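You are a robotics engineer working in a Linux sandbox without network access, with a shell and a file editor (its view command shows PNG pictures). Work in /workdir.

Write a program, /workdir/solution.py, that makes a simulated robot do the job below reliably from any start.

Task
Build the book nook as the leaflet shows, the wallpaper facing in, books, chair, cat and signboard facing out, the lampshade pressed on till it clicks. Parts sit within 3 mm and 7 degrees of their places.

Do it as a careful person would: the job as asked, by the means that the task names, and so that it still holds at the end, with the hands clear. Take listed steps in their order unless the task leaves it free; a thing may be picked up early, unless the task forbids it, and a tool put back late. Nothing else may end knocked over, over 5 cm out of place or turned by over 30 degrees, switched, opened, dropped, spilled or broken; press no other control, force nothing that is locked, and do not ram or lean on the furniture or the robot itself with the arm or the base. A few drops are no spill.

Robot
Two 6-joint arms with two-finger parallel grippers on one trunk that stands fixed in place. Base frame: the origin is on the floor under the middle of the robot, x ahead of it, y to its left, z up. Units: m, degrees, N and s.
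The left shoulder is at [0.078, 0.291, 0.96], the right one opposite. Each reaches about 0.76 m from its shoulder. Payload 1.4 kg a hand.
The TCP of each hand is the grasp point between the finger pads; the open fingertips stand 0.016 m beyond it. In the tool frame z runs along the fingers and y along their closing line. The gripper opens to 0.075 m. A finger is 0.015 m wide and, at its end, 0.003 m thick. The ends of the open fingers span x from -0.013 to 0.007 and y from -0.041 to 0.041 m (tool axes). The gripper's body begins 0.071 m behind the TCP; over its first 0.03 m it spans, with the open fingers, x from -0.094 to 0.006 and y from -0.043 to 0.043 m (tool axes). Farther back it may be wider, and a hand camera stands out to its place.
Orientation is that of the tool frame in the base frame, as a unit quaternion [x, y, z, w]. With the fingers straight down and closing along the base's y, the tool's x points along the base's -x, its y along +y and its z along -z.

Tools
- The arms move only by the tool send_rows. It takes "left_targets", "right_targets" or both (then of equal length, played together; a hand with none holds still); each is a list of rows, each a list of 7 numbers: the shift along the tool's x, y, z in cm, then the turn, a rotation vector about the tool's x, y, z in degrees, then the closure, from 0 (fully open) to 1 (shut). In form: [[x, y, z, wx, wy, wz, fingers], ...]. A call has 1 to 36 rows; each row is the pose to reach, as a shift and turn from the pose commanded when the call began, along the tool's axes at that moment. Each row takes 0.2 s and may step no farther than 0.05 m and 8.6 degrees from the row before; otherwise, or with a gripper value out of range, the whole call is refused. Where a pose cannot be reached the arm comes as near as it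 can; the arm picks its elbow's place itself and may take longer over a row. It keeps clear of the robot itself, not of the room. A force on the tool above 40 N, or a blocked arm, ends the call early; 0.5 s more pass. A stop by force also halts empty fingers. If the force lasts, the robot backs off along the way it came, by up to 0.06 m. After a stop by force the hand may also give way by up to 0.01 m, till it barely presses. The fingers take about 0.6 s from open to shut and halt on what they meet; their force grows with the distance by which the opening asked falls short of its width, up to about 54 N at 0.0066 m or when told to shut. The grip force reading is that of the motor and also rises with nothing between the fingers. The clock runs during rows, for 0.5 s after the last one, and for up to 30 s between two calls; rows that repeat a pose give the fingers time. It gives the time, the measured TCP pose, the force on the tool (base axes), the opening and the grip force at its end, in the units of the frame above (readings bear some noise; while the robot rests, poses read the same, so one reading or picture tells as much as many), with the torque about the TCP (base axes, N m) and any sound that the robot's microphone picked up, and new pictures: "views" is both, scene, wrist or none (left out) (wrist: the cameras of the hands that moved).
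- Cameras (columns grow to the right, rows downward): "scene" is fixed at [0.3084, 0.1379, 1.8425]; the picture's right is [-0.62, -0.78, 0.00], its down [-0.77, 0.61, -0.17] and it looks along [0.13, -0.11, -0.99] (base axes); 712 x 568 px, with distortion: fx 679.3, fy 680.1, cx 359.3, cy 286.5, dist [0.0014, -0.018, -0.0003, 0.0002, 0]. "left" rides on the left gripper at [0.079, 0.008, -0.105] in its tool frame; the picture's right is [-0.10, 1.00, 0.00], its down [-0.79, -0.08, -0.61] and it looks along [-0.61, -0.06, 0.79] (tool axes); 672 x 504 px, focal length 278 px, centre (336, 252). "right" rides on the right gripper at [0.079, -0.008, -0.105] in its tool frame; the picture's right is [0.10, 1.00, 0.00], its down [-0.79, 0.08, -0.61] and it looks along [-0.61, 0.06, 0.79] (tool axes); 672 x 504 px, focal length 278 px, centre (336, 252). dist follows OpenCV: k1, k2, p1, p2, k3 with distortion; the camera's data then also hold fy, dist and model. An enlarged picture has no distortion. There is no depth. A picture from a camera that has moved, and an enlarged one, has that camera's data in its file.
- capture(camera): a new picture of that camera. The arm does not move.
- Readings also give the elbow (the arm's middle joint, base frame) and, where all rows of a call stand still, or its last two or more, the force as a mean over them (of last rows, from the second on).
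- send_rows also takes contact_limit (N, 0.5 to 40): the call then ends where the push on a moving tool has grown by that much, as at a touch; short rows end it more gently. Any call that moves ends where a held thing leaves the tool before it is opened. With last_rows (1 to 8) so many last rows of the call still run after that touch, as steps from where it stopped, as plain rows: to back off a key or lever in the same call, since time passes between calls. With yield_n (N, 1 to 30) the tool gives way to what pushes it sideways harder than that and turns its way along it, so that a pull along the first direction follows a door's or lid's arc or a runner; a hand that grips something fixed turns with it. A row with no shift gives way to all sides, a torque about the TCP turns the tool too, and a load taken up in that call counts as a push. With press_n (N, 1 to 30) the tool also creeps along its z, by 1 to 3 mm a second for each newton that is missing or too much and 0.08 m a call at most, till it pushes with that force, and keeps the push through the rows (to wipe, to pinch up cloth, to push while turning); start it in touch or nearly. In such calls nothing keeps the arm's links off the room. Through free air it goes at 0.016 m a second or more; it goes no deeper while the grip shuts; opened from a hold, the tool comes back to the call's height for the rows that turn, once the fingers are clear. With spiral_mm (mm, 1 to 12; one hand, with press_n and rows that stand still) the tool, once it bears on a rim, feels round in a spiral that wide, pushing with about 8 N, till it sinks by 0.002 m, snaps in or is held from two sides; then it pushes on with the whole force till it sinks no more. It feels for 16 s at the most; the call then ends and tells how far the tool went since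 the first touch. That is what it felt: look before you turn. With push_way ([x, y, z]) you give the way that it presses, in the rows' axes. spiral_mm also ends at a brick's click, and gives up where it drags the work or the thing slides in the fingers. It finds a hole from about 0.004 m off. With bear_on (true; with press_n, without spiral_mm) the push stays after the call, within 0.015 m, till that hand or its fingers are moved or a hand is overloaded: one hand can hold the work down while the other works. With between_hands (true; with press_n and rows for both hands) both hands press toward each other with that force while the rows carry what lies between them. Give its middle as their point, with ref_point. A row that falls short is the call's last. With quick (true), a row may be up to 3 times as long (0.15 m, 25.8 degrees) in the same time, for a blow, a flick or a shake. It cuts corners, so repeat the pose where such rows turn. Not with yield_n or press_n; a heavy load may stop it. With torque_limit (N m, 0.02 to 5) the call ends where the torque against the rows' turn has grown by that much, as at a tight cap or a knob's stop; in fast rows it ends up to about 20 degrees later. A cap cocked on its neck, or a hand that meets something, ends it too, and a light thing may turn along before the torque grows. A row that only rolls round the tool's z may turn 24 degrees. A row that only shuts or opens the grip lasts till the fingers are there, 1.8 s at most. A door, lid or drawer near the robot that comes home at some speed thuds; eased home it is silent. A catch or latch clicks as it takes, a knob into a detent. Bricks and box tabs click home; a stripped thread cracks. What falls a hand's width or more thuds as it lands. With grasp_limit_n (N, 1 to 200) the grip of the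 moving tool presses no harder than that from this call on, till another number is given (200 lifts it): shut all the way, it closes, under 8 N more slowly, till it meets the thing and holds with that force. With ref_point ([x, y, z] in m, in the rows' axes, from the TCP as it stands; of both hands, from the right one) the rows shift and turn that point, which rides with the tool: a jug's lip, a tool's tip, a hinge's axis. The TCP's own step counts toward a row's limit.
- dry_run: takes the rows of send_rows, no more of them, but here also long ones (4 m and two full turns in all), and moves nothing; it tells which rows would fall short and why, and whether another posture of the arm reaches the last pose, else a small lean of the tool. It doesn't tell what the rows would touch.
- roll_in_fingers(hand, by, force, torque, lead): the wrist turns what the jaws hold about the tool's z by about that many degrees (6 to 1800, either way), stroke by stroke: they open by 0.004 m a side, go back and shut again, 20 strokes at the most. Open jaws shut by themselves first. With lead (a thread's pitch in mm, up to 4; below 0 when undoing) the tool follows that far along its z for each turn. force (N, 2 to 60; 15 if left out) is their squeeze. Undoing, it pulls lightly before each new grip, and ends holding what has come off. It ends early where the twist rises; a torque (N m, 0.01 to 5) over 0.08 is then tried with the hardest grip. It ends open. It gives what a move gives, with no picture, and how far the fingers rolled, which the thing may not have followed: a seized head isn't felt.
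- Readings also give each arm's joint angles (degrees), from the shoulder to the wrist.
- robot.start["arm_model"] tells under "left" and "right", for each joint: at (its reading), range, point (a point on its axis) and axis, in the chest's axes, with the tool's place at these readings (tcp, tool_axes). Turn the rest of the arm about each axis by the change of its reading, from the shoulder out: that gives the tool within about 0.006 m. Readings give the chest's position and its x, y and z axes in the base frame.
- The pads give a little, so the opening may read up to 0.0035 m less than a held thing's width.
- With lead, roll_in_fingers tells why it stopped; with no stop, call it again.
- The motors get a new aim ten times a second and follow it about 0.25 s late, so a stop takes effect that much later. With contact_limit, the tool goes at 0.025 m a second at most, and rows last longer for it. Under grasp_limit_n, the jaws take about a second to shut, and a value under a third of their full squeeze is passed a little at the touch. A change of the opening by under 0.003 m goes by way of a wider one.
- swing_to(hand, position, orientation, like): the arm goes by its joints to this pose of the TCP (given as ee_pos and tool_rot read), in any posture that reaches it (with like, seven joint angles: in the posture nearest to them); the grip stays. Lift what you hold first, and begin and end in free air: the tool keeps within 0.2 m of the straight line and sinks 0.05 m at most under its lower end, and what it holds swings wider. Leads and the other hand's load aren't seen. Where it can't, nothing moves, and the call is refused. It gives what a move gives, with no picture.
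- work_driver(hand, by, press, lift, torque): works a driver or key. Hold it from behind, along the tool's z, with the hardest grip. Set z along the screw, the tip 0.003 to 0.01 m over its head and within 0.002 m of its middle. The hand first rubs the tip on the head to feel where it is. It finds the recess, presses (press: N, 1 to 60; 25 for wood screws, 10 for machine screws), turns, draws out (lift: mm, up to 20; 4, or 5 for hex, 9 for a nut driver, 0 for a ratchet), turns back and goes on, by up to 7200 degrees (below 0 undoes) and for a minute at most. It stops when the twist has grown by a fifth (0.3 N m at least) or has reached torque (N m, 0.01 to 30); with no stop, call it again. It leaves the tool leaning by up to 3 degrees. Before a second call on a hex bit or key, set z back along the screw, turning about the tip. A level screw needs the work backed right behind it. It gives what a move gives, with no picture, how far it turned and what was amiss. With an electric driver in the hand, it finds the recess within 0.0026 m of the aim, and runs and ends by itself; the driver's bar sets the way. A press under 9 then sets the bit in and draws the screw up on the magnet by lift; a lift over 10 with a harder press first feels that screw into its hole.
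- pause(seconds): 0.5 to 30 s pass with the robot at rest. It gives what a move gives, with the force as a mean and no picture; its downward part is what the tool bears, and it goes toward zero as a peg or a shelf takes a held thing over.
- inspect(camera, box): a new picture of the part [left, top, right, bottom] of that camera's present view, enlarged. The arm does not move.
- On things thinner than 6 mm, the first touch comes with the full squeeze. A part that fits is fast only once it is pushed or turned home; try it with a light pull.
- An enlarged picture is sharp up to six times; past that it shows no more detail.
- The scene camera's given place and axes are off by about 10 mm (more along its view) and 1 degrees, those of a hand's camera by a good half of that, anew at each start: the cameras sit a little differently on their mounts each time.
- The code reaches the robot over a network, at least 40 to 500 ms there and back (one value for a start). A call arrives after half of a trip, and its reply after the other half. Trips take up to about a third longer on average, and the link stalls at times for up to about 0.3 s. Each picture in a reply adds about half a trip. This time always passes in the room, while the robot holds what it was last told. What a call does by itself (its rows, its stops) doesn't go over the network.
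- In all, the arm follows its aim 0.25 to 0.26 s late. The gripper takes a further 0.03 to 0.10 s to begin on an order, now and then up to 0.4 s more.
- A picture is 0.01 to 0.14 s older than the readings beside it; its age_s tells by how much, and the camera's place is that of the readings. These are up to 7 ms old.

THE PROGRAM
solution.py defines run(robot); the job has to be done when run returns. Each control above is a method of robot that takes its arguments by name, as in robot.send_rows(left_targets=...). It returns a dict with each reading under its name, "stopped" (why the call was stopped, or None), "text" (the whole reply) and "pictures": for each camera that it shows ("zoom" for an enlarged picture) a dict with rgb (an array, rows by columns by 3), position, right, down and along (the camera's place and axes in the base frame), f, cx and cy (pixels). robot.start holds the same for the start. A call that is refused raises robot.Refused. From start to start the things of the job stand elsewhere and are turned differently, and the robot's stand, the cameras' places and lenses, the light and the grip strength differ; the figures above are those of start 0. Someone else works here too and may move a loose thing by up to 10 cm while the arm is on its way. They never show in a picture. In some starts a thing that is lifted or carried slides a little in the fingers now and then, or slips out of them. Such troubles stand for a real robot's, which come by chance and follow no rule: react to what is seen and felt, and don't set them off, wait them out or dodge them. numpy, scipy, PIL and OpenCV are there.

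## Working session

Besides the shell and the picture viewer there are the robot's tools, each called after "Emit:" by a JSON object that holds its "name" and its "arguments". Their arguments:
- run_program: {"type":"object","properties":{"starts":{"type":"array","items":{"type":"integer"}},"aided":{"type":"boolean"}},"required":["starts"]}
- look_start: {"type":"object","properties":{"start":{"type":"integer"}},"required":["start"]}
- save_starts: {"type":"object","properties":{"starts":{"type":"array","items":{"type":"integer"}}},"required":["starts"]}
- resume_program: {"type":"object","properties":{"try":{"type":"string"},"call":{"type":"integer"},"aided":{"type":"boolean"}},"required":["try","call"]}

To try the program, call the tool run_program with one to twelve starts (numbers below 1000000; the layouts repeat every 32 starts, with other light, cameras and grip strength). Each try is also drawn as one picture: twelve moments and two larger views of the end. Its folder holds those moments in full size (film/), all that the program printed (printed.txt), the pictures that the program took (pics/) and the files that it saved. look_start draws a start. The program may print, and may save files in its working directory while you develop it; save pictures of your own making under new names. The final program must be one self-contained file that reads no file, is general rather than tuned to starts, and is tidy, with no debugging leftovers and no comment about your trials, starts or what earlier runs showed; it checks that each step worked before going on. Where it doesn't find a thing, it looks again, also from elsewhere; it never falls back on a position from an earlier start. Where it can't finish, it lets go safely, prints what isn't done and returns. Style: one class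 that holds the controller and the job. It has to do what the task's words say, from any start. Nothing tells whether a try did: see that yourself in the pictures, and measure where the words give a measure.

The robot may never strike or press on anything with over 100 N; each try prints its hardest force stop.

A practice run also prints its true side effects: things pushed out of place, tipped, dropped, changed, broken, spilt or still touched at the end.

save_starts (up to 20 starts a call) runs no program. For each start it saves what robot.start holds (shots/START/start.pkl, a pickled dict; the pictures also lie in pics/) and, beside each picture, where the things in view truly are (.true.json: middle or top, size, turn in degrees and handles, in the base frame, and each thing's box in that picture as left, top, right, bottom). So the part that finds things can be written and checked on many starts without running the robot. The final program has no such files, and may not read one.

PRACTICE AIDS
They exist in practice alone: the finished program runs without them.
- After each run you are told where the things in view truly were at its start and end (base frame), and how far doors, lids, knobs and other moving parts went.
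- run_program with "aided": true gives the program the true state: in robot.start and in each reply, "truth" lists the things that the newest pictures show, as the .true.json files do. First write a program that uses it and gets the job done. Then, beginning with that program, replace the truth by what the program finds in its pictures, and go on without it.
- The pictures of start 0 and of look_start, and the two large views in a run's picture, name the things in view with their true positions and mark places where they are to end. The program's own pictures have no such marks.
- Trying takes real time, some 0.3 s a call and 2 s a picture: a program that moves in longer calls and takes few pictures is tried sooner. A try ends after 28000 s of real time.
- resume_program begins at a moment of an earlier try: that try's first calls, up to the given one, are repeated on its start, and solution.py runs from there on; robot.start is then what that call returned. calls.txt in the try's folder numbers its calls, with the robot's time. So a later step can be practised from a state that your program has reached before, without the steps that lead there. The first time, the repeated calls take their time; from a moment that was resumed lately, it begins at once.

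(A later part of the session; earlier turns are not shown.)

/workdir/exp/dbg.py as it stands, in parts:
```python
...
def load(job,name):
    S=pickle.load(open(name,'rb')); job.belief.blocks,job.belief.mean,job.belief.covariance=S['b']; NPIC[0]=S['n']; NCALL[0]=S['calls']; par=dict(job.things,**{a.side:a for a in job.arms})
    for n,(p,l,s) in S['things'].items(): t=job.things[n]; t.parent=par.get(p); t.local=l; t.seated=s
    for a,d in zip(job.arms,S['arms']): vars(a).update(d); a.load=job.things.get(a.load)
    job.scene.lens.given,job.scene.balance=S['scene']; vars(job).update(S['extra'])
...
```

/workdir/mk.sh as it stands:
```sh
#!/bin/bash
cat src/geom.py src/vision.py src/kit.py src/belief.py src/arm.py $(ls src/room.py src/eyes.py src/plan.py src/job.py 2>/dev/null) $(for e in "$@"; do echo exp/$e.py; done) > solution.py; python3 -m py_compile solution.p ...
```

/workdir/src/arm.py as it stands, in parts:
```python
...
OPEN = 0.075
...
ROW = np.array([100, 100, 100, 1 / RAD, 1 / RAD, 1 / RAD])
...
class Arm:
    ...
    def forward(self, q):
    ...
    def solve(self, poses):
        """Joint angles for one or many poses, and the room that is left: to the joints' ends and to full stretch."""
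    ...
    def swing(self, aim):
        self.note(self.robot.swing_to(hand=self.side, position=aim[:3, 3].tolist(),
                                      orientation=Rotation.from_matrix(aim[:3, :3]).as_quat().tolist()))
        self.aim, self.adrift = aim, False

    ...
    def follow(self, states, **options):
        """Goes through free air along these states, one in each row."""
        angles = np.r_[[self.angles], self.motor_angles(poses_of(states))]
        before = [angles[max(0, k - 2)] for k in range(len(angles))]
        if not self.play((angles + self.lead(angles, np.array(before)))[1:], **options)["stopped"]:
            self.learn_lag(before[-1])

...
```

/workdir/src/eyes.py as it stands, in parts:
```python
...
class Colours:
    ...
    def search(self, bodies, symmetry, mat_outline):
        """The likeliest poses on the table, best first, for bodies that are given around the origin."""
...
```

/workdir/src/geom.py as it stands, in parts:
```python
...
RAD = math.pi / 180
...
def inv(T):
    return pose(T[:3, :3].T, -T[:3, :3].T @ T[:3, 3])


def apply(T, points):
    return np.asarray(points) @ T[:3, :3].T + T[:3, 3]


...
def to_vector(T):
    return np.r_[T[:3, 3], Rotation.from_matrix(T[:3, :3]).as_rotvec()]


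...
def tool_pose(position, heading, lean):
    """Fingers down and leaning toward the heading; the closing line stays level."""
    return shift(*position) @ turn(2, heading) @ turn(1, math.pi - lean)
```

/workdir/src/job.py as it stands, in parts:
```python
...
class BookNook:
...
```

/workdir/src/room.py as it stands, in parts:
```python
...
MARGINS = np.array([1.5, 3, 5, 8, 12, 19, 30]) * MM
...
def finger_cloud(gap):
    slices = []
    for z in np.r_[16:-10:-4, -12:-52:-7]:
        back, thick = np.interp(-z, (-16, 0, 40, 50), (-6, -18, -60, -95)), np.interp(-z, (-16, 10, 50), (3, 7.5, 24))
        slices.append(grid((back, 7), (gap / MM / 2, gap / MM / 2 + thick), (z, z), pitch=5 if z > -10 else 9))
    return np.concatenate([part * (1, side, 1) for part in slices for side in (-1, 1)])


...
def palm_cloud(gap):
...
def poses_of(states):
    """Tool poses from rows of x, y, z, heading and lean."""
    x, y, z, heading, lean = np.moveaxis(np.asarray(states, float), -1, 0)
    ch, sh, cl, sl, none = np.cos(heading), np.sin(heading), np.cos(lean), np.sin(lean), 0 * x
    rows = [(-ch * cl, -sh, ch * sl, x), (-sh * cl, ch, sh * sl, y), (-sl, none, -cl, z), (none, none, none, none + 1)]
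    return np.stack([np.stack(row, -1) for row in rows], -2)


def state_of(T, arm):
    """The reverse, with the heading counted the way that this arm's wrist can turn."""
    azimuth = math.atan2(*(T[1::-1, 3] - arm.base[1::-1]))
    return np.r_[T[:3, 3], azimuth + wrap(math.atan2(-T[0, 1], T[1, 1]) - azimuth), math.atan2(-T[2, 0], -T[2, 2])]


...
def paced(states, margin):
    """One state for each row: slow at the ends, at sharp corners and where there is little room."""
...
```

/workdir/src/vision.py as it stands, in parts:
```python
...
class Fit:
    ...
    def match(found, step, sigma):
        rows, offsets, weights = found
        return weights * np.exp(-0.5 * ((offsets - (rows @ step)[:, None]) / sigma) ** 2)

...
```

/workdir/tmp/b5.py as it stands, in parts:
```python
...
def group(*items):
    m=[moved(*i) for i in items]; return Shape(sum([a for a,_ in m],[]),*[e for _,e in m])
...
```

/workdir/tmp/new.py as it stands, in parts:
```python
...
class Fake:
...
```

```bash
cd /workdir && grep -v "fit p.* s \|recognise" runs/014_start32/log.txt | cut -c1-1000 | head -60; echo; grep -v "fit p.* s " runs/014_start36/log.txt | cut -c1-200 | tail -48
```

```text
      send left 19 q [ 93.7  -5.7 100.6  82.2  -0.2  -0.2] aim-q [ 0.5  0.5 -0.6  0.1  0.2  0.1] tcp [  45.8  510.8 1019.3]
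      send right 19 q [-93.8  -5.8 100.8  82.4   0.1   0.1] aim-q [-0.5  0.6 -0.8 -0.1 -0.1  0.1] tcp [  46.  -509.  1019.2]
> survey t14 c4 cpu1
> calibrate left t14 c22 cpu29
      send left 22 q [ 19.1 -41.4 127.7  84.5 -11.2 -51.4] aim-q [-75.1  54.8 -29.1  -6.6 -26.6 -54.3] tcp [152.8 330.6 988.5]
        TEXT clock: 57.3 | left_ee_pos: [0.1528, 0.3306, 0.9885] | left_tool_rot: [-0.579, 0.806, 0.071, 0.104] | left_force: [-0.8, 2.9, 0.5] | left_wrist_torque: [-0.01, -0.06, -0.09] | left_finger_gap: 0.0748 | left_gripper_force: 0.0 | left_joint angles: [-19.1, -41.4, 0.0, 127.7, 84.5, 101.2, 51.4] | left_elbow: [-0.0891, 0.2507, 1.1598] | left hand out of reach, approached as far as the arm can: row 11 (row 11: the arm would meet the robot's body; short by 0.008 m and 1.0 degrees) | right_ee_pos: [0.0453, -0.5111, 1.0201] | right_tool_rot: [0.732, 0.681, -0.02, 0.017] | right_force: [-0.1, 1.2, -0.7] | right_wrist_torque: [0.04, 0.01, 0.02] | right_finger_gap: 0.0751 | right_gripper_force: 0.1 | right_joint angles: [-93.9, -5.7, 0.0, 100.4, 82.3, 90.1, 0.2] | right_elbow: [0.062, -0.294, 1.224] | left joints allow a turn about the tool's z of: [90.0, 0.0] | chest position: [-0.0001, 0.0001, 0.9
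      fit p19 l floor 0.00 n0 d [0. 0. 0. 0. 0. 0.] sd [28.6 28.  30.4  3.5  2.2  2.9] 0.0s
      send left 23 q [ 18.8 -41.5 127.8  84.5 -11.3 -51.5] aim-q [-41.6  79.6 -63.6  -6.1   2.  -46.4] tcp [152.9 330.4 988.4]
        TEXT clock: 61.0 | left_ee_pos: [0.1529, 0.3304, 0.9884] | left_tool_rot: [-0.578, 0.806, 0.071, 0.104] | left_force: [-0.9, 2.8, 1.2] | left_wrist_torque: [-0.05, -0.06, -0.07] | left_finger_gap: 0.0748 | left_gripper_force: 0.0 | left_joint angles: [-18.8, -41.5, 0.0, 127.8, 84.5, 101.3, 51.5] | left_elbow: [-0.0861, 0.2487, 1.1577] | left hand out of reach, approached as far as the arm can: row 1 (row 1: the arm would meet the robot's body; short by 0.039 m and 5.0 degrees) | right_ee_pos: [0.0453, -0.5112, 1.0201] | right_tool_rot: [0.732, 0.681, -0.02, 0.017] | right_force: [0.6, 0.9, -0.5] | right_wrist_torque: [0.02, 0.0, 0.03] | right_finger_gap: 0.0751 | right_gripper_force: 0.0 | right_joint angles: [-93.9, -5.7, 0.0, 100.4, 82.3, 90.1, 0.2] | right_elbow: [0.062, -0.294, 1.224] | left joints allow a turn about the tool's z of: [90.0, 0.0] | chest position: [-0.0001, 0.0001, 0.9601]
      fit p21 l floor 0.00 n0 d [0. 0. 0. 0. 0. 0.] sd [28.6 28.  30.4  3.5  2.2  2.9] 0.0s
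      send left 26 q [130.   -3.2  90.9  87.4  25.   84.9] aim-q [-151.1  -19.8   40.7  -50.8  -35.1 -100.3] tcp [ -86.7  522.4 1050.9]
        TEXT clock: 66.4 | left_ee_pos: [-0.0867, 0.5224, 1.051] | left_tool_rot: [-0.365, 0.904, 0.105, 0.194] | left_force: [1.6, 1.5, 0.6] | left_wrist_torque: [0.0, 0.08, 0.04] | left_finger_gap: 0.0748 | left_gripper_force: 0.0 | left_joint angles: [-130.0, -3.2, 0.0, 90.9, 87.3, 65.0, -84.9] | left_elbow: [0.0557, 0.3038, 1.2254] | left hand out of reach, approached as far as the arm can: row 16 (row 16: joint 4 at its end (1 is at the shoulder); short by 0.008 m and 3.0 degrees) | right_ee_pos: [0.0452, -0.5113, 1.0202] | right_tool_rot: [0.732, 0.681, -0.02, 0.017] | right_force: [0.3, 0.7, -1.2] | right_wrist_torque: [0.05, 0.0, 0.05] | right_finger_gap: 0.0751 | right_gripper_force: 0.0 | right_joint angles: [-93.9, -5.7, 0.0, 100.3, 82.3, 90.1, 0.2] | right_elbow: [0.062, -0.294, 1.224] | left joints allow a turn about the tool's z of: [30.0, -180.0] | chest position: [-0.0001, 0.0001, 0.9
      fit p22 l floor 0.00 n0 d [0. 0. 0. 0. 0. 0.] sd [34.  30.  39.5  2.8  3.2  2.8] 0.0s
      send left 38 q [128.8  -2.6  90.8  86.5  25.   84.1] aim-q [-120.7   32.9  -11.8  -43.2  -10.3  -57.1] tcp [ -84.7  528.7 1048.9]
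        TEXT clock: 70.3 | left_ee_pos: [-0.0847, 0.5287, 1.0489] | left_tool_rot: [-0.362, 0.906, 0.105, 0.195] | left_force: [-1.4, -1.1, -0.2] | left_wrist_torque: [-0.05, -0.03, -0.05] | left_finger_gap: 0.0748 | left_gripper_force: 0.1 | left_joint angles: [-128.8, -2.6, 0.0, 90.8, 86.5, 65.0, -84.1] | left_elbow: [0.0561, 0.3064, 1.2235] | right_ee_pos: [0.0452, -0.5113, 1.0202] | right_tool_rot: [0.732, 0.681, -0.02, 0.017] | right_force: [-0.1, 1.4, -0.5] | right_wrist_torque: [-0.03, -0.03, 0.02] | right_finger_gap: 0.0751 | right_gripper_force: 0.1 | right_joint angles: [-93.9, -5.7, 0.0, 100.3, 82.3, 90.1, 0.2] | right_elbow: [0.062, -0.294, 1.224] | left joints allow a turn about the tool's z of: [30.0, -220.0] | chest position: [-0.0001, 0.0001, 0.9601] | chest axes: [[1.0, 0.0, 0.0], [0.0, 1.0, 0.0], [0.0, 0.0, 1.0]]
      fit p23 l floor 0.00 n0 d [0. 0. 0. 0. 0. 0.] sd [34.1 29.8 39.4  2.8  3.2  2.8] 0.0s
      send left 47 q [ 95.6  -0.3  78.9  76.8   5.8 100.1] aim-q [-128.    25.7   -0.5    1.   -22.   -26.4] tcp [  -0.8  651.2 1112.7]
        TEXT clock: 76.0 | left_ee_pos: [-0.0008, 0.6512, 1.1127] | left_tool_rot: [0.049, 0.975, 0.217, 0.02] | left_force: [-0.8, -3.4, -3.3] | left_wrist_torque: [-0.07, -0.07, 0.06] | left_finger_gap: 0.0748 | left_gripper_force: 0.0 | left_joint angles: [-95.6, -0.3, 0.0, 78.9, 76.8, 84.2, -100.1] | left_elbow: [0.0567, 0.3207, 1.2246] | right_ee_pos: [0.0452, -0.5114, 1.0202] | right_tool_rot: [0.732, 0.681, -0.02, 0.017] | right_force: [-0.1, 1.3, -0.2] | right_wrist_torque: [0.01, -0.04, -0.01] | right_finger_gap: 0.0751 | right_gripper_force: 0.1 | right_joint angles: [-93.9, -5.7, 0.0, 100.3, 82.3, 90.2, 0.2] | right_elbow: [0.062, -0.294, 1.224] | left joints allow a turn about the tool's z of: [10.0, -230.0]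 | chest position: [-0.0001, 0.0001, 0.9601] | chest axes: [[1.0, 0.0, 0.0], [0.0, 1.0, 0.0], [0.0, 0.0, 1.0]]
      fit p24 l floor 0.00 n0 d [0. 0. 0. 0. 0. 0.] sd [37.6 28.1 29.5  2.1  3.6  3. ] 0.0s
> calibrate right t76 c35 cpu32
      send left 34 q [147.4  -1.7  92.   85.8  20.9 113.2] aim-q [ -55.6   -2.7    7.9   -4.9  -22.5 -115.5] tcp [-174.   475.3 1040.6]
        TEXT clock: 79.7 | left_ee_pos: [-0.174, 0.4753, 1.0406] | left_tool_rot: [-0.283, 0.941, 0.143, 0.117] | left_force: [3.6, -2.2, -3.3] | left_wrist_torque: [-0.02, 0.06, 0.03] | left_finger_gap: 0.0748 | left_gripper_force: 0.0 | left_joint angles: [-147.4, -1.7, 0.0, 92.0, 85.8, 69.1, -113.2] | left_elbow: [0.0528, 0.3063, 1.2238] | left hand out of reach, approached as far as the arm can: row 7 (row 7: joint 1, 4 at its end (1 is at the shoulder); short by 0.04 m and 6.0 degrees) | right_ee_pos: [0.0452, -0.5115, 1.0203] | right_tool_rot: [0.732, 0.681, -0.02, 0.017] | right_force: [0.5, 0.0, -1.2] | right_wrist_torque: [0.03, -0.02, 0.04] | right_finger_gap: 0.0751 | right_gripper_force: 0.0 | right_joint angles: [-93.9, -5.6, 0.0, 100.3, 82.3, 90.2, 0.2] | right_elbow: [0.062, -0.294, 1.224] | left joints allow a turn about the tool's z of: [0.0, -50.0] | chest position: [-0.0001, 0.0001
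      send right 34 q [ 17.2  44.1  51.8  62.3 -24.5 -46.8] aim-q [ 0.3  0.7 -0.8  0.5 -0.4 -0.2] tcp [ 539.4 -110.3  950.9]
      fit p25 r floor 0.76 n260 d [-8.8  3.2 -7.5 -1.   0.1 -0.3] sd [7.1 4.7 6.1 1.4 1.3 1.5] 0.1s
      send left 24 q [147.2   2.2  87.2  87.2  21.6 117.4] aim-q [ -56.    -7.    13.1   -6.7  -23.6 -120.2] tcp [-186.6  488.6 1045.2]
        TEXT clock: 91.6 | left_ee_pos: [-0.1866, 0.4886, 1.0452] | left_tool_rot: [-0.247, 0.95, 0.148, 0.118] | left_force: [5.0, -2.9, -5.7] | left_wrist_torque: [-0.04, 0.09, 0.06] | left_finger_gap: 0.0748 | left_gripper_force: 0.1 | left_joint angles: [-147.2, 2.2, 0.0, 87.2, 87.2, 68.4, -117.4] | left_elbow: [0.0369, 0.3163, 1.222] | left hand out of reach, approached as far as the arm can: row 1 (row 1: joint 1, 4, 6 at its end (1 is at the shoulder); short by 0.01 m and 3.0 degrees) | right_ee_pos: [0.5392, -0.1094, 0.9511] | right_tool_rot: [-0.543, 0.793, 0.155, 0.231] | right_force: [-6.8, -2.8, -1.9] | right_wrist_torque: [0.04, -0.05, -0.01] | right_finger_gap: 0.0751 | right_gripper_force: 0.0 | right_joint angles: [17.3, 44.1, 0.0, 51.8, 62.3, 65.5, -46.8] | right_elbow: [0.2546, -0.2383, 1.1525] | left joints allow a turn about the tool's z of: [0.0, -20.0] | chest position: [-0.0001
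      send right 10 q [  9.9   7.3 111.1  31.6 -35.  -44. ] aim-q [-0.3 -0.8  0.8 -0.7 -0.4  0.5] tcp [ 421.9 -174.6  944.9]
      fit p27 r floor 0.87 n419 d [ 0.5  3.9 -4.  -0.1 -0.6 -0.5] sd [2.6 2.7 3.7 0.5 0.3 0.4] 0.1s
      send left 24 q [146.8   2.7  86.5  87.2  21.5 117.5] aim-q [ -56.1   -8.    14.3   -7.2  -24.  -120.9] tcp [-187.9  491.5 1046.3]
        TEXT clock: 97.5 | left_ee_pos: [-0.1879, 0.4915, 1.0463] | left_tool_rot: [-0.242, 0.952, 0.149, 0.117] | left_force: [3.2, -2.4, -2.6] | left_wrist_torque: [0.0, 0.03, 0.03] | left_finger_gap: 0.0748 | left_gripper_force: 0.1 | left_joint angles: [-146.8, 2.7, 0.0, 86.5, 87.2, 68.5, -117.5] | left_elbow: [0.0319, 0.3199, 1.2231] | left hand out of reach, approached as far as the arm can: row 1 (row 1: joint 1, 4, 6 at its end (1 is at the shoulder); short by 0.027 m and 7.0 degrees) | right_ee_pos: [0.4261, -0.1648, 0.9451] | right_tool_rot: [-0.486, 0.786, 0.206, 0.321] | right_force: [4.0, 0.2, 0.4] | right_wrist_torque: [-0.08, 0.05, -0.01] | right_finger_gap: 0.0751 | right_gripper_force: 0.1 | right_joint angles: [9.8, 7.3, 0.0, 111.2, 31.6, 55.0, -44.0] | right_elbow: [0.1116, -0.2894, 1.2224] | left joints allow a turn about the tool's z of: [0.0, -20.0] | chest position: [-0.0001, 0
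      send right 12 q [ 44.3 -13.5 130.4  20.6 -17.3 -16.8] aim-q [ 0.5 -0.4  0.  -0.1  0.7  0.5] tcp [269.7 -47.9 958.2]
      fit p28 r floor 0.85 n397 d [ 0.6 -0.7  3.9  0.   1.  -0.1] sd [2.9 2.5 3.1 0.3 0.4 0.3] 0.1s
      send left 24 q [146.5   3.1  85.9  87.3  21.5 117.5] aim-q [ -56.3   -8.9   15.4   -7.8  -24.6 -121.3] tcp [-188.4  494.2 1047. ]
        TEXT clock: 103.6 | left_ee_pos: [-0.1884, 0.4942, 1.047] | left_tool_rot: [-0.24, 0.952, 0.149, 0.117] | left_force: [3.1, -1.8, -3.1] | left_wrist_torque: [0.01, 0.06, -0.03] | left_finger_gap: 0.0748 | left_gripper_force: 0.1 | left_joint angles: [-146.5, 3.1, 0.0, 85.9, 87.3, 68.5, -117.5] | left_elbow: [0.0301, 0.3193, 1.2264] | left hand out of reach, approached as far as the arm can: row 1 (row 1: joint 1, 4, 6 at its end (1 is at the shoulder); short by 0.027 m and 8.0 degrees) | right_ee_pos: [0.2721, -0.0408, 0.9568] | right_tool_rot: [-0.515, 0.765, 0.222, 0.315] | right_force: [1.0, -0.1, 0.4] | right_wrist_torque: [0.04, -0.02, 0.06] | right_finger_gap: 0.0751 | right_gripper_force: 0.1 | right_joint angles: [44.3, -13.5, 0.0, 130.4, 20.6, 72.7, -16.8] | right_elbow: [0.0329, -0.3305, 1.2167] | left joints allow a turn about the tool's z of: [0.0, -20.0] | chest position: [-0.000
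      send right 16 q [40.9 32.5 83.7 20.4 17.  18.5] aim-q [-0.3  0.8 -1.4  1.2  0.2  0.4] tcp [491.5  15.7 928.1]
      fit p29 r floor 0.95 n441 d [ 4.2  1.   1.9 -0.6 -0.3 -0.2] sd [2.4 1.9 2.4 0.4 0.3 0.3] 0.2s
      send left 24 q [146.1   3.5  85.4  87.3  21.5 117.7] aim-q [ -56.4   -9.8   16.4   -8.4  -25.1 -122.1] tcp [-188.7  497.2 1047.4]
        TEXT clock: 110.7 | left_ee_pos: [-0.1887, 0.4972, 1.0474] | left_tool_rot: [-0.234, 0.954, 0.149, 0.117] | left_force: [4.0, -2.8, -4.1] | left_wrist_torque: [0.0, 0.05, 0.01] | left_finger_gap: 0.0748 | left_gripper_force: 0.1 | left_joint angles: [-146.1, 3.5, 0.0, 85.4, 87.3, 68.5, -117.7] | left_elbow: [0.032, 0.3215, 1.2245] | left hand out of reach, approached as far as the arm can: row 1 (row 1: joint 1, 4, 6 at its end (1 is at the shoulder); short by 0.027 m and 8.0 degrees) | right_ee_pos: [0.4917, 0.0273, 0.9269] | right_tool_rot: [-0.125, 0.912, 0.061, 0.386] | right_force: [-3.5, -3.9, -0.5] | right_wrist_torque: [0.02, 0.01, 0.06] | right_finger_gap: 0.0751 | right_gripper_force: 0.0 | right_joint angles: [40.9, 32.5, 0.0, 83.7, 20.4, 107.1, 18.5] | right_elbow: [0.1812, -0.1929, 1.1828] | left joints allow a turn about the tool's z of: [0.0, -20.0] | chest position: [-0.0001, 
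      send right 15 q [65.  24.6 82.4 78.3 40.1 98.9] aim-q [ 0.3  0.2 -0.1 -0.1 -0.5  0.4] tcp [284.8  -5.1 958.4]
      fit p30 r floor 0.89 n416 d [ 3.3  0.4  3.9  0.  -0.3  0.3] sd [2.9 2.5 3.2 0.4 0.4 0.2] 0.2s
      send left 24 q [145.6   3.8  84.9  87.3  21.5 117.7] aim-q [ -56.4  -10.6   17.4   -8.9  -25.5 -122.5] tcp [-188.6  500.1 1048. ]
        TEXT clock: 117.1 | left_ee_pos: [-0.1886, 0.5001, 1.048] | left_tool_rot: [-0.231, 0.954, 0.149, 0.116] | left_force: [3.0, -2.4, -4.0] | left_wrist_torque: [0.03, 0.06, 0.01] | left_finger_gap: 0.0748 | left_gripper_force: 0.1 | left_joint angles: [-145.6, 3.8, 0.0, 84.9, 87.3, 68.5, -117.7] | left_elbow: [0.0279, 0.3237, 1.2206] | left hand out of reach, approached as far as the arm can: row 1 (row 1: joint 4, 6 at its end (1 is at the shoulder); short by 0.027 m and 8.0 degrees) | right_ee_pos: [0.2822, 0.0021, 0.9572] | right_tool_rot: [0.257, 0.902, -0.09, 0.334] | right_force: [-0.3, -2.5, -0.9] | right_wrist_torque: [0.01, -0.03, 0.0] | right_finger_gap: 0.0751 | right_gripper_force: 0.0 | right_joint angles: [65.1, 24.6, 0.0, 82.4, 78.3, 130.1, 98.9] | right_elbow: [0.1141, -0.1805, 1.1982] | left joints allow a turn about the tool's z of: [0.0, -20.0] | chest position: [-0.0001, 0.0
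      send right 25 q [-93.2  -5.9 100.9  82.1   0.1   1.2] aim-q [-0.4  0.5 -1.1  0.8  0.2  0.3] tcp [  46.7 -510.1 1017.9]
> survey t123 c54 cpu37
> calibrate left t123 c72 cpu65
      send left 36 q [145.    4.1  84.6  87.3  21.3 117.7] aim-q [-209.6   22.7   -1.9  -14.5  -59.9 -223.7] tcp [-188.1  503.2 1048.1]
        TEXT clock: 166.7 | left_ee_pos: [-0.1881, 0.5031, 1.0481] | left_tool_rot: [-0.226, 0.956, 0.149, 0.116] | left_force: [3.3, -3.1, -2.1] | left_wrist_torque: [0.05, 0.0, -0.03] | left_finger_gap: 0.0748 | left_gripper_force: 0.1 | left_joint angles: [-145.0, 4.1, 0.0, 84.5, 87.3, 68.7, -117.7] | left_elbow: [0.027, 0.3208, 1.2248] | left hand out of reach, approached as far as the arm can: row 1 (row 1: joint 4, 6 at its end (1 is at the shoulder); short by 0.027 m and 8.0 degrees) | right_ee_pos: [0.0483, -0.5114, 1.02] | right_tool_rot: [0.735, 0.678, -0.02, 0.018] | right_force: [0.6, 2.5, -0.7] | right_wrist_torque: [-0.01, -0.01, 0.02] | right_finger_gap: 0.0751 | right_gripper_force: 0.1 | right_joint angles: [-93.4, -5.8, 0.0, 100.5, 82.1, 90.1, 1.2] | right_elbow: [0.0594, -0.2937, 1.2231] | left joints allow a turn about the tool's z of: [0.0, -20.0] | chest position: [-0.0001, 0.00
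      fit p50 l floor 0.05 n91 d [-101.    -5.1  -61.8   -3.4    4.1    5.7] sd [34.9 31.7 43.   3.2  2.8  2.9] 0.2s
      send left 43 q [143.4   4.   86.4  86.7  20.9 117.3] aim-q [-196.4  -26.4   45.8  -56.6  -54.8 -157.3] tcp [-180.2  507.1 1039.3]
        TEXT clock: 172.2 | left_ee_pos: [-0.1802, 0.5071, 1.0393] | left_tool_rot: [-0.217, 0.959, 0.136, 0.122] | left_force: [-4.4, 1.0, 4.2] | left_wrist_torque: [-0.02, -0.11, 0.02] | left_finger_gap: 0.0748 | left_gripper_force: 0.0 | left_joint angles: [-143.4, 4.0, 0.0, 86.4, 86.7, 69.1, -117.3] | left_elbow: [0.0286, 0.3244, 1.2212] | left hand out of reach, approached as far as the arm can: row 1 (row 1: joint 4, 6 at its end (1 is at the shoulder); short by 0.01 m and 2.0 degrees) | right_ee_pos: [0.0483, -0.5115, 1.0201] | right_tool_rot: [0.735, 0.678, -0.02, 0.018] | right_force: [-0.5, 2.1, -0.8] | right_wrist_torque: [-0.02, -0.04, 0.04] | right_finger_gap: 0.0751 | right_gripper_force: 0.1 | right_joint angles: [-93.4, -5.8, 0.0, 100.5, 82.1, 90.1, 1.2] | right_elbow: [0.0594, -0.2937, 1.2231] | left joints allow a turn about the tool's z of: [0.0, -50.0] | chest position: [-0.0001, 
      fit p52 l floor 0.12 n133 d [-43.4   6.9 -26.2  -1.2   2.9   2.5] sd [35.  31.4 42.8  3.2  2.8  2.9] 0.1s
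      send left 42 q [142.7   2.7  85.8  87.   20.3 117.4] aim-q [-177.9   28.1  -22.2  -19.7  -27.  -129.1] tcp [-177.7  507.9 1049. ]
        TEXT clock: 176.4 | left_ee_pos: [-0.1777, 0.5079, 1.049] | left_tool_rot: [-0.209, 0.961, 0.143, 0.11] | left_force: [-4.8, 2.1, 3.7] | left_wrist_torque: [-0.01, -0.05, 0.02] | left_finger_gap: 0.0748 | left_gripper_force: 0.0 | left_joint angles: [-142.6, 2.7, 0.0, 85.8, 87.0, 69.7, -117.4] | left_elbow: [0.0325, 0.3199, 1.2236] | left hand out of reach, approached as far as the arm can: row 1 (row 1: joint 4, 6 at its end (1 is at the shoulder); short by 0.009 m and 2.0 degrees) | right_ee_pos: [0.0481, -0.5116, 1.0201] | right_tool_rot: [0.735, 0.678, -0.021, 0.019] | right_force: [0.9, 1.3, -1.3] | right_wrist_torque: [-0.02, 0.02, 0.03] | right_finger_gap: 0.0751 | right_gripper_force: 0.0 | right_joint angles: [-93.4, -5.8, 0.0, 100.5, 82.1, 90.1, 1.2] | right_elbow: [0.0594, -0.2937, 1.2231] | left joints allow a turn about the tool's z of: [0.0, -40.0] | chest position: [-0.0001, 0.
      fit p53 l floor 0.55 n117 d [-11.    2.2   2.8   0.5  -1.3   2.2] sd [6.8 7.4 5.7 1.2 1.4 1.1] 0.1s
      send left 41 q [137.5   3.3  89.8  86.4  19.3 117.7] aim-q [-139.7  -29.8   46.2  -66.3    9.6  -89.7] tcp [-102.9  513.6  989.5]
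        TEXT clock: 181.1 | left_ee_pos: [-0.1528, 0.5198, 1.0266] | left_tool_rot: [-0.169, 0.971, 0.105, 0.131] | left_force: [-3.5, -0.7, 2.6] | left_wrist_torque: [0.0, -0.06, 0.02] | left_finger_gap: 0.0748 | left_gripper_force: 0.1 | left_joint angles: [-137.4, 3.3, 0.0, 89.8, 86.4, 70.7, -117.7] | left_elbow: [0.0349, 0.3236, 1.2242] | left hand out of reach, approached as far as the arm can: row 3 (row 3: joint 4, 6 at its end (1 is at the shoulder); short by 0.013 m and 3.0 degrees) | right_ee_pos: [0.0482, -0.5116, 1.0202] | right_tool_rot: [0.735, 0.678, -0.021, 0.019] | right_force: [0.3, 1.1, -1.3] | right_wrist_torque: [-0.03, 0.0, 0.0] | right_finger_gap: 0.0751 | right_gripper_force: 0.1 | right_joint angles: [-93.4, -5.8, 0.0, 100.5, 82.2, 90.1, 1.2] | right_elbow: [0.0594, -0.2937, 1.2231] | left joints allow a turn about the tool's z of: [0.0, -90.0] | chest position: [-0.0001, 0.0
      fit p54 l floor 0.66 n62 d [-2.  -2.9  5.1  0.7 -1.5  1. ] sd [7.6 8.3 7.3 1.3 1.3 1. ] 0.1s
      send left 39 q [134.6   7.2  85.4  87.5  17.1 116.4] aim-q [-119.    19.6  -20.6  -21.5   22.5  -46.5] tcp [ -97.1  530.9 1003.1]
        TEXT clock: 185.1 | left_ee_pos: [-0.1565, 0.5357, 1.0261] | left_tool_rot: [-0.156, 0.977, 0.086, 0.121] | left_force: [2.2, -2.9, -3.0] | left_wrist_torque: [0.08, -0.03, -0.02] | left_finger_gap: 0.0748 | left_gripper_force: 0.0 | left_joint angles: [-134.6, 7.2, 0.0, 85.4, 87.5, 72.9, -116.4] | left_elbow: [0.0229, 0.3378, 1.22] | right_ee_pos: [0.0482, -0.5117, 1.0202] | right_tool_rot: [0.735, 0.678, -0.021, 0.019] | right_force: [-0.4, 1.5, -1.4] | right_wrist_torque: [-0.02, 0.01, 0.0] | right_finger_gap: 0.0751 | right_gripper_force: 0.0 | right_joint angles: [-93.4, -5.8, 0.0, 100.4, 82.2, 90.1, 1.2] | right_elbow: [0.0594, -0.2937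, 1.2231] | left joints allow a turn about the tool's z of: [0.0, -20.0] | chest position: [-0.0001, 0.0001, 0.9601] | chest axes: [[1.0, 0.0, 0.0], [0.0, 1.0, 0.0], [0.0, 0.0, 1.0]]
      fit p55 l floor 0.55 n81 d [ -9.9 -11.3   8.5  -0.3  -1.3   0.7] sd [5.1 5.7 3.8 0.6 0.6 0.9] 0.2s

    recognise footstool 1.5 [ 336.8 -175.   740.    -0. ]
  > explore [] t117 c51 cpu42
left offsets [ 0.2  0.7 -0.1  4.  -2.8 -0.8] sag [-0.8  1.2  2.3] backlash [-0.14  0.23 -0.  ] eye [-0.8  1.1  9.1 -0.3 -0.5 -0.9] lag [-0.06  0.01 -0.2   0.23  0.01 -0.07] fric [0.3 0.6 0.5 0.4 0.4 0
right offsets [ 1.5  0.  -0.3  2.1  1.8 -1.1] sag [0.8 1.4 2.1] backlash [0.   0.08 0.04] eye [-3.2 -8.5 -0.1 -0.4 -0.1 -0. ] lag [ 0.03 -0.05 -0.22  0.1  -0.19  0.01] fric [0.2 0.7 0.7 0.5 0.3 0.2]
> examine armchair t117 c51 cpu42
      send right 31 q [ -7.1  10.6 122.9  33.2 -29.9 -67.2] aim-q [ 0.3  0.7 -0.8  0.5 -0.5 -0.1] tcp [ 380.2 -287.8  854.5]
      fit p34 r armchair 0.83 n228 d [-0.   1.1 -3.9  0.5 -0.2  0.3] sd [2.8 3.8 1.2 0.2 0.3 8.5] 0.3s
      fit p34 r armchair 0.44 n239 d [ 3.4 -2.1  4.1  0.7  0.1 -0.4] sd [3.8 2.8 1.2 0.3 0.2 8.5] 0.2s
      fit p34 r armchair 0.45 n253 d [-0.  -0.9 -4.2 -0.4  0.6  0.6] sd [2.8 3.8 1.2 0.2 0.3 8.5] 0.2s
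      fit p34 r armchair 0.41 n243 d [-3.3 -2.5  3.9 -0.3 -0.2 -0.1] sd [3.8 2.8 1.2 0.3 0.2 8.5] 0.2s
    recognise armchair 1.43 [ 387.6 -289.9  739.9  158.6]
      fit p34 r armchair 0.83 n226 d [-0.  -3.1 -3.9  0.5 -0.3  0. ] sd [2.8 3.7 1.2 0.2 0.3 8.5] 0.2s
> examine blue shelf t127 c53 cpu44
      send right 12 q [ -9.6  42.6  82.6  27.5 -32.5 -47.4] aim-q [-0.3  1.1 -1.3  0.4  0.1  0.1] tcp [ 568.4 -314.1  834.8]
      fit p35 r blue shelf 0.93 n312 d [ 2.3  2.5 -5.  -0.2 -0.5 -0.4] sd [4.3 4.6 1.3 0.3 0.2 6.9] 0.3s
    recognise blue shelf 1.45 [ 473.6 -265.8  740.  -132.9]
      fit p35 r blue shelf 0.93 n312 d [-4.1 -4.8 -5.  -0.2 -0.5 -0. ] sd [4.2 4.5 1.3 0.3 0.2 6.9] 0.3s
    books p35 0.0115 1
> examine green shelf t132 c55 cpu45
      send right 32 q [-95.5  -5.5 100.1  80.3  -1.9   0.9] aim-q [-0.3  0.6 -0.7  0.5  0.   0. ] tcp [  45.4 -510.8 1020.9]
      send left 37 q [ 52.  -41.6 132.6  78.5   2.3  -7.8] aim-q [-117.7   83.6  -50.9  -59.9    4.9   14.8] tcp [109.2 355.7 968.7]
        TEXT clock: 144.2 | left_ee_pos: [0.1264, 0.3647, 0.9694] | left_tool_rot: [-0.494, 0.864, 0.016, 0.093] | left_force: [-0.2, 2.5, 2.0] | left_wrist_torque: [-0.03, -0.06, -0.05] | left_finger
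      fit p36 l green shelf 0.00 n0 d [0. 0. 0. 0. 0. 0.] sd [4.2 6.7 2.7 0.3 0.3 6.9] 0.0s
    recognise green shelf 0 [ 277.6 -174.7  740.   179.6]
left offsets [ 0.1  0.7 -0.2  4.1 -2.8 -0.8] sag [-0.7  1.2  2.5] backlash [-0.14  0.22 -0.  ] eye [-0.8  1.1  9.1 -0.3 -0.5 -0.9] lag [-0.6  0.5 -0.7 -0.3  0.5  0.4] fric [0.05 0.4  0.28 0.24 0.18 0.
right offsets [ 1.5 -0.1 -0.8  2.3  1.7 -1. ] sag [0.5 3.5 2.2] backlash [0.02 0.07 0.07] eye [-3.1 -8.4 -0.2 -0.4 -0.1 -0. ] lag [ 0.01  0.05 -0.18  0.34 -0.2  -0.02] fric [0.3 0.7 0.7 0.3 0.3 0.1]
leaflet [638.6  26.9 740.2 -94. ]
wall rack [487.9 299.6 754.9 -73.2]
small rack [348.2 335.3 755.  -93.3]
floor [496.3  81.5 755.2 109.4]
red shelf [ 425.  -159.2  740.  -147.2]
blue shelf [ 474.8 -259.7  739.8 -133. ]
pot plant [371.9 -88.9 740.    0.1]
lamp stand [ 328.7 -111.6  740.    -0.1]
lampshade [ 529.8 -173.4  740.    -0.2]
armchair [ 390.7 -286.6  739.8  158.6]
footstool [ 335.9 -175.9  740.    -0. ]
table leg [ 541.  -126.8  740.    -0.1]
table disc [ 540.1 -247.2  740.     0.1]
teapot [462.2 -67.3 740.  116. ]
railing [346.2 299.8 755.  -93.3]
cat [342.  227.9 755.  -93.3]
window wall [528.1 311.7 754.9 -73.2]
picture wall [487.9 299.6 754.9 -73.2]
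clock wall [447.7 287.4 754.9 -73.2]
back beam [264.7 108.5 740.   90.8]
front beam [348.4  96.3 740.   74.1]
signboard [352.2 405.1 755.  -93.3]
```

```bash
cd /workdir && cat > exp/e10.py <<'E'
import re
def run(robot):
    job=BookNook(robot); arm=job.arms[0]; o=job.arms[1]
    o.swing(tool_pose(o.base + (0.22, o.base[1] / 3, 0.06), o.base[1], 0.1)); o.follow(paced(np.array([state_of(o.pose, o), o.rest]), MARGINS[-1]), closure=0.0)
    arm.swing(tool_pose((0.4,0.3,0.92),0,0.3)); out=[]
    for az,z,lean,h in itertools.product((0,-60),(0.76,0.86,0.98),(-20,0,25,50),(0,60,-60,105,-105)):
        rs=np.linspace(0.32,0.04,29); st=np.array([(arm.base[0]+r*math.cos(az*RAD),arm.base[1]+r*math.sin(az*RAD),z,(az+h)*RAD,lean*RAD) for r in rs])
        P=poses_of(st); q,j,s=arm.solve(P); ok=(j>1*RAD)&(s>0.002)
        if not ok.any(): continue
        a=np.argmax(ok); b=a+np.argmin(np.r_[ok[a:],False]); P=P[a:b]
        r=robot.dry_run(left_targets=[[*(to_vector(inv(arm.aim)@p)*ROW).tolist(),0] for p in P])
        t=[l for l in r['text'].split('\n') if not re.match(r'(left|right)_|chest|clock',l)]
        out.append((az,z,lean,h,rs[a:b],q[a:b],t))
    pickle.dump(out,open('dry.pkl','wb')); print(out[3][-1],out[20][-1])
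E
./mk.sh dbg e10
```

```text
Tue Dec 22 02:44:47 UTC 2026
```

Emit:
{"name": "run_program", "arguments": {"starts": [36]}}

```text
start 36: the program ran to its end; ended at 20 s after 109 calls; force stops 0; side effects: none; picture: runs/015_start36/film.png
truly, at the start (base frame, m): model floor middle [0.509, 0.075, 0.75], turned 109.0 degrees; model bookshelf middle [0.435, -0.165, 0.757], turned -148.0 degrees; model bookshelf middle [0.288, -0.178, 0.757], turned 178.0 degrees; model bookshelf middle [0.481, -0.264, 0.757], turned -134.0 degrees; model armchair middle [0.396, -0.293, 0.761], turned 157.0 degrees; model pot plant middle [0.383, -0.093, 0.752], turned 161.0 degrees; model lamp stand middle [0.339, -0.115, 0.773], turned -132.0 degrees; model footstool middle [0.346, -0.18, 0.747], turned -49.0 degrees; model table leg middle [0.551, -0.135, 0.754], turned -72.0 degrees; model table disc middle [0.549, -0.255, 0.747], turned 58.0 degrees; model teapot middle [0.473, -0.075, 0.748], turned 120.0 degrees; model window wall middle [0.544, 0.304, 0.809], turned -74.0 degrees; model picture wall middle [0.504, 0.293, 0.813], turned -74.0 degrees; model clock wall middle [0.464, 0.281, 0.813], turned -74.0 degrees; model signboard middle [0.37, 0.4, 0.762], turned -94.0 degrees; model railing middle [0.363, 0.295, 0.762], turned -94.0 degrees
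truly, at the end (base frame, m): model floor middle [0.509, 0.075, 0.75], turned 109.0 degrees; model bookshelf middle [0.435, -0.165, 0.757], turned -148.0 degrees; model bookshelf middle [0.288, -0.178, 0.757], turned 178.0 degrees; model bookshelf middle [0.481, -0.264, 0.757], turned -134.0 degrees; model armchair middle [0.396, -0.293, 0.761], turned 157.0 degrees; model pot plant middle [0.383, -0.093, 0.752], turned 161.0 degrees; model lamp stand middle [0.339, -0.115, 0.773], turned -132.0 degrees; model footstool middle [0.346, -0.18, 0.747], turned -49.0 degrees; model table leg middle [0.551, -0.135, 0.754], turned -72.0 degrees; model table disc middle [0.549, -0.255, 0.747], turned 58.0 degrees; model teapot middle [0.473, -0.075, 0.748], turned 120.0 degrees; model window wall middle [0.544, 0.304, 0.809], turned -74.0 degrees; model picture wall middle [0.504, 0.293, 0.813], turned -74.0 degrees; model clock wall middle [0.464, 0.281, 0.813], turned -74.0 degrees; model signboard middle [0.37, 0.4, 0.762], turned -94.0 degrees; model railing middle [0.363, 0.295, 0.762], turned -94.0 degrees
["left hand would fall short: row 15, 16, 17, 18, 19, 20, 21, 22, 23, 24, 25, 26, 27, 28, 29 (row 15: the arm would meet the robot's body; short by 0.01 m and 0.0 degrees; no clear posture reaches the last pose from here)"] ["left hand would fall short: row 19, 20, 21, 22, 23, 24, 25, 26, 27, 28, 29 (row 19: the arm would meet the robot's body; short by 0.006 m and 0.0 degrees; no clear posture reaches the last pose from here)"]
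```

```bash
cd /workdir && cat > tmp/t8.py <<'E'
exec(open('/workdir/tmp/new.py').read())
import re
out=pickle.load(open('runs/015_start36/dry.pkl','rb')); job=BookNook(Fake(0)); arm=job.arms[0]
cloud=np.r_[finger_cloud(OPEN),palm_cloud(OPEN)]
for az,z,lean,h,rs,q,t in out:
    m=re.search(r'\(row (\d+): ([^;]*);',t[0])
    if m and 'body' in m.group(2):
        k=int(m.group(1))-1; P=apply(arm.forward(q[k]),cloud); d=np.hypot(*(P[:,:2]-arm.base[:2]).T)
        print(az,z,lean,h,'r %.2f'%rs[k],'first' if k==0 else '',np.round(q[k,1:4]/RAD),'minr %.3f'%d.min(),'minx(z<.85) %.3f'%P[P[:,2]<0.85,0].min(initial=9))
    elif m: print(az,z,lean,h,m.group(0),rs[int(m.group(1))-1])
E
python3 tmp/t8.py | awk 'NR%2==1'
```

```text
0 0.76 -20 0 r 0.09  [ 22. 150.  28.] minr 0.035 minx(z<.85) 0.138
0 0.76 -20 -60 r 0.14  [ 23. 146.  27.] minr 0.098 minx(z<.85) 0.149
0 0.76 -20 -105 r 0.19  [ 19. 154.  13.] minr 0.108 minx(z<.85) 0.159
0 0.76 0 60 r 0.15  [  8. 157.  15.] minr 0.094 minx(z<.85) 0.150
0 0.76 0 105 r 0.18  [  7. 158.  15.] minr 0.094 minx(z<.85) 0.152
0 0.76 25 0 r 0.24  [  9. 157. -11.] minr 0.102 minx(z<.85) 0.162
0 0.76 25 -60 r 0.17  [  1. 164.   6.] minr 0.083 minx(z<.85) 0.142
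0 0.76 25 -105 r 0.17  [ 10. 153.  27.] minr 0.097 minx(z<.85) 0.149
0 0.76 50 -60 r 0.18  [ 15. 162.   7.] minr 0.077 minx(z<.85) 0.129
0 0.86 -20 60 r 0.14  [  1. 139.  56.] minr 0.098 minx(z<.85) 0.159
0 0.86 -20 105 r 0.15  [-13. 152.  50.] minr 0.074 minx(z<.85) 0.167
0 0.86 0 0 r 0.16  [ -8. 141.  48.] minr 0.065 minx(z<.85) 0.213
0 0.86 0 -60 r 0.14  [-18. 148.  50.] minr 0.084 minx(z<.85) 0.161
0 0.86 0 -105 r 0.14  [-27. 153.  54.] minr 0.056 minx(z<.85) 0.158
0 0.86 25 60 r 0.14  [-33. 155.  50.] minr 0.053 minx(z<.85) 0.162
0 0.86 50 0 r 0.24  [-36. 170.  -4.] minr 0.074 minx(z<.85) 0.302
0 0.86 50 -60 r 0.14  [-19. 156.  59.] minr 0.042 minx(z<.85) 0.165
0 0.98 0 -60 r 0.10  [-32. 128.  85.] minr 0.048 minx(z<.85) 9.000
0 0.98 50 0 r 0.22  [-51. 145.  36.] minr 0.054 minx(z<.85) 9.000
-60 0.76 -20 60 r 0.19  [ 29. 135.  32.] minr 0.145 minx(z<.85) 0.143
-60 0.76 -20 105 r 0.27  [ 27. 137.  18.] minr 0.182 minx(z<.85) 0.156
-60 0.76 0 0 r 0.31  [ 35. 112.  32.] minr 0.215 minx(z<.85) 0.155
-60 0.76 0 -60 r 0.32 first [ 34. 115.  31.] minr 0.261 minx(z<.85) 0.115
-60 0.76 0 -105 r 0.32 first [ 29. 124.  27.] minr 0.232 minx(z<.85) 0.109
-60 0.76 25 60 r 0.32 first [ 25. 129.  14.] minr 0.232 minx(z<.85) 0.082
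-60 0.76 25 105 r 0.32 first [ 33. 116.  40.] minr 0.244 minx(z<.85) 0.107
-60 0.76 50 0 r 0.32 first [ 25. 161. -57.] minr 0.154 minx(z<.85) 0.109
-60 0.76 50 -60 r 0.32 first [ 28. 137.   1.] minr 0.210 minx(z<.85) 0.160
-60 0.86 -20 60 r 0.22  [ 16. 122.  57.] minr 0.174 minx(z<.85) 0.158
-60 0.86 -20 105 r 0.28  [ 10. 128.  43.] minr 0.191 minx(z<.85) 0.163
-60 0.86 0 0 r 0.28  [ 17. 113.  50.] minr 0.185 minx(z<.85) 0.161
-60 0.86 0 -60 r 0.29  [ 15. 115.  49.] minr 0.231 minx(z<.85) 0.165
-60 0.86 0 -105 r 0.25  [  1. 133.  47.] minr 0.163 minx(z<.85) 0.166
-60 0.86 25 60 r 0.21  [-13. 144.  39.] minr 0.123 minx(z<.85) 0.162
-60 0.86 25 105 r 0.27  [ 11. 121.  58.] minr 0.195 minx(z<.85) 0.163
-60 0.86 50 0 r 0.31  [-11. 158. -16.] minr 0.144 minx(z<.85) 0.180
-60 0.86 50 -60 r 0.29  [  4. 137.  28.] minr 0.182 minx(z<.85) 0.165
-60 0.98 0 -60 r 0.10  [-32. 128.  85.] minr 0.048 minx(z<.85) 9.000
-60 0.98 50 0 r 0.22  [-51. 145.  36.] minr 0.054 minx(z<.85) 9.000
```

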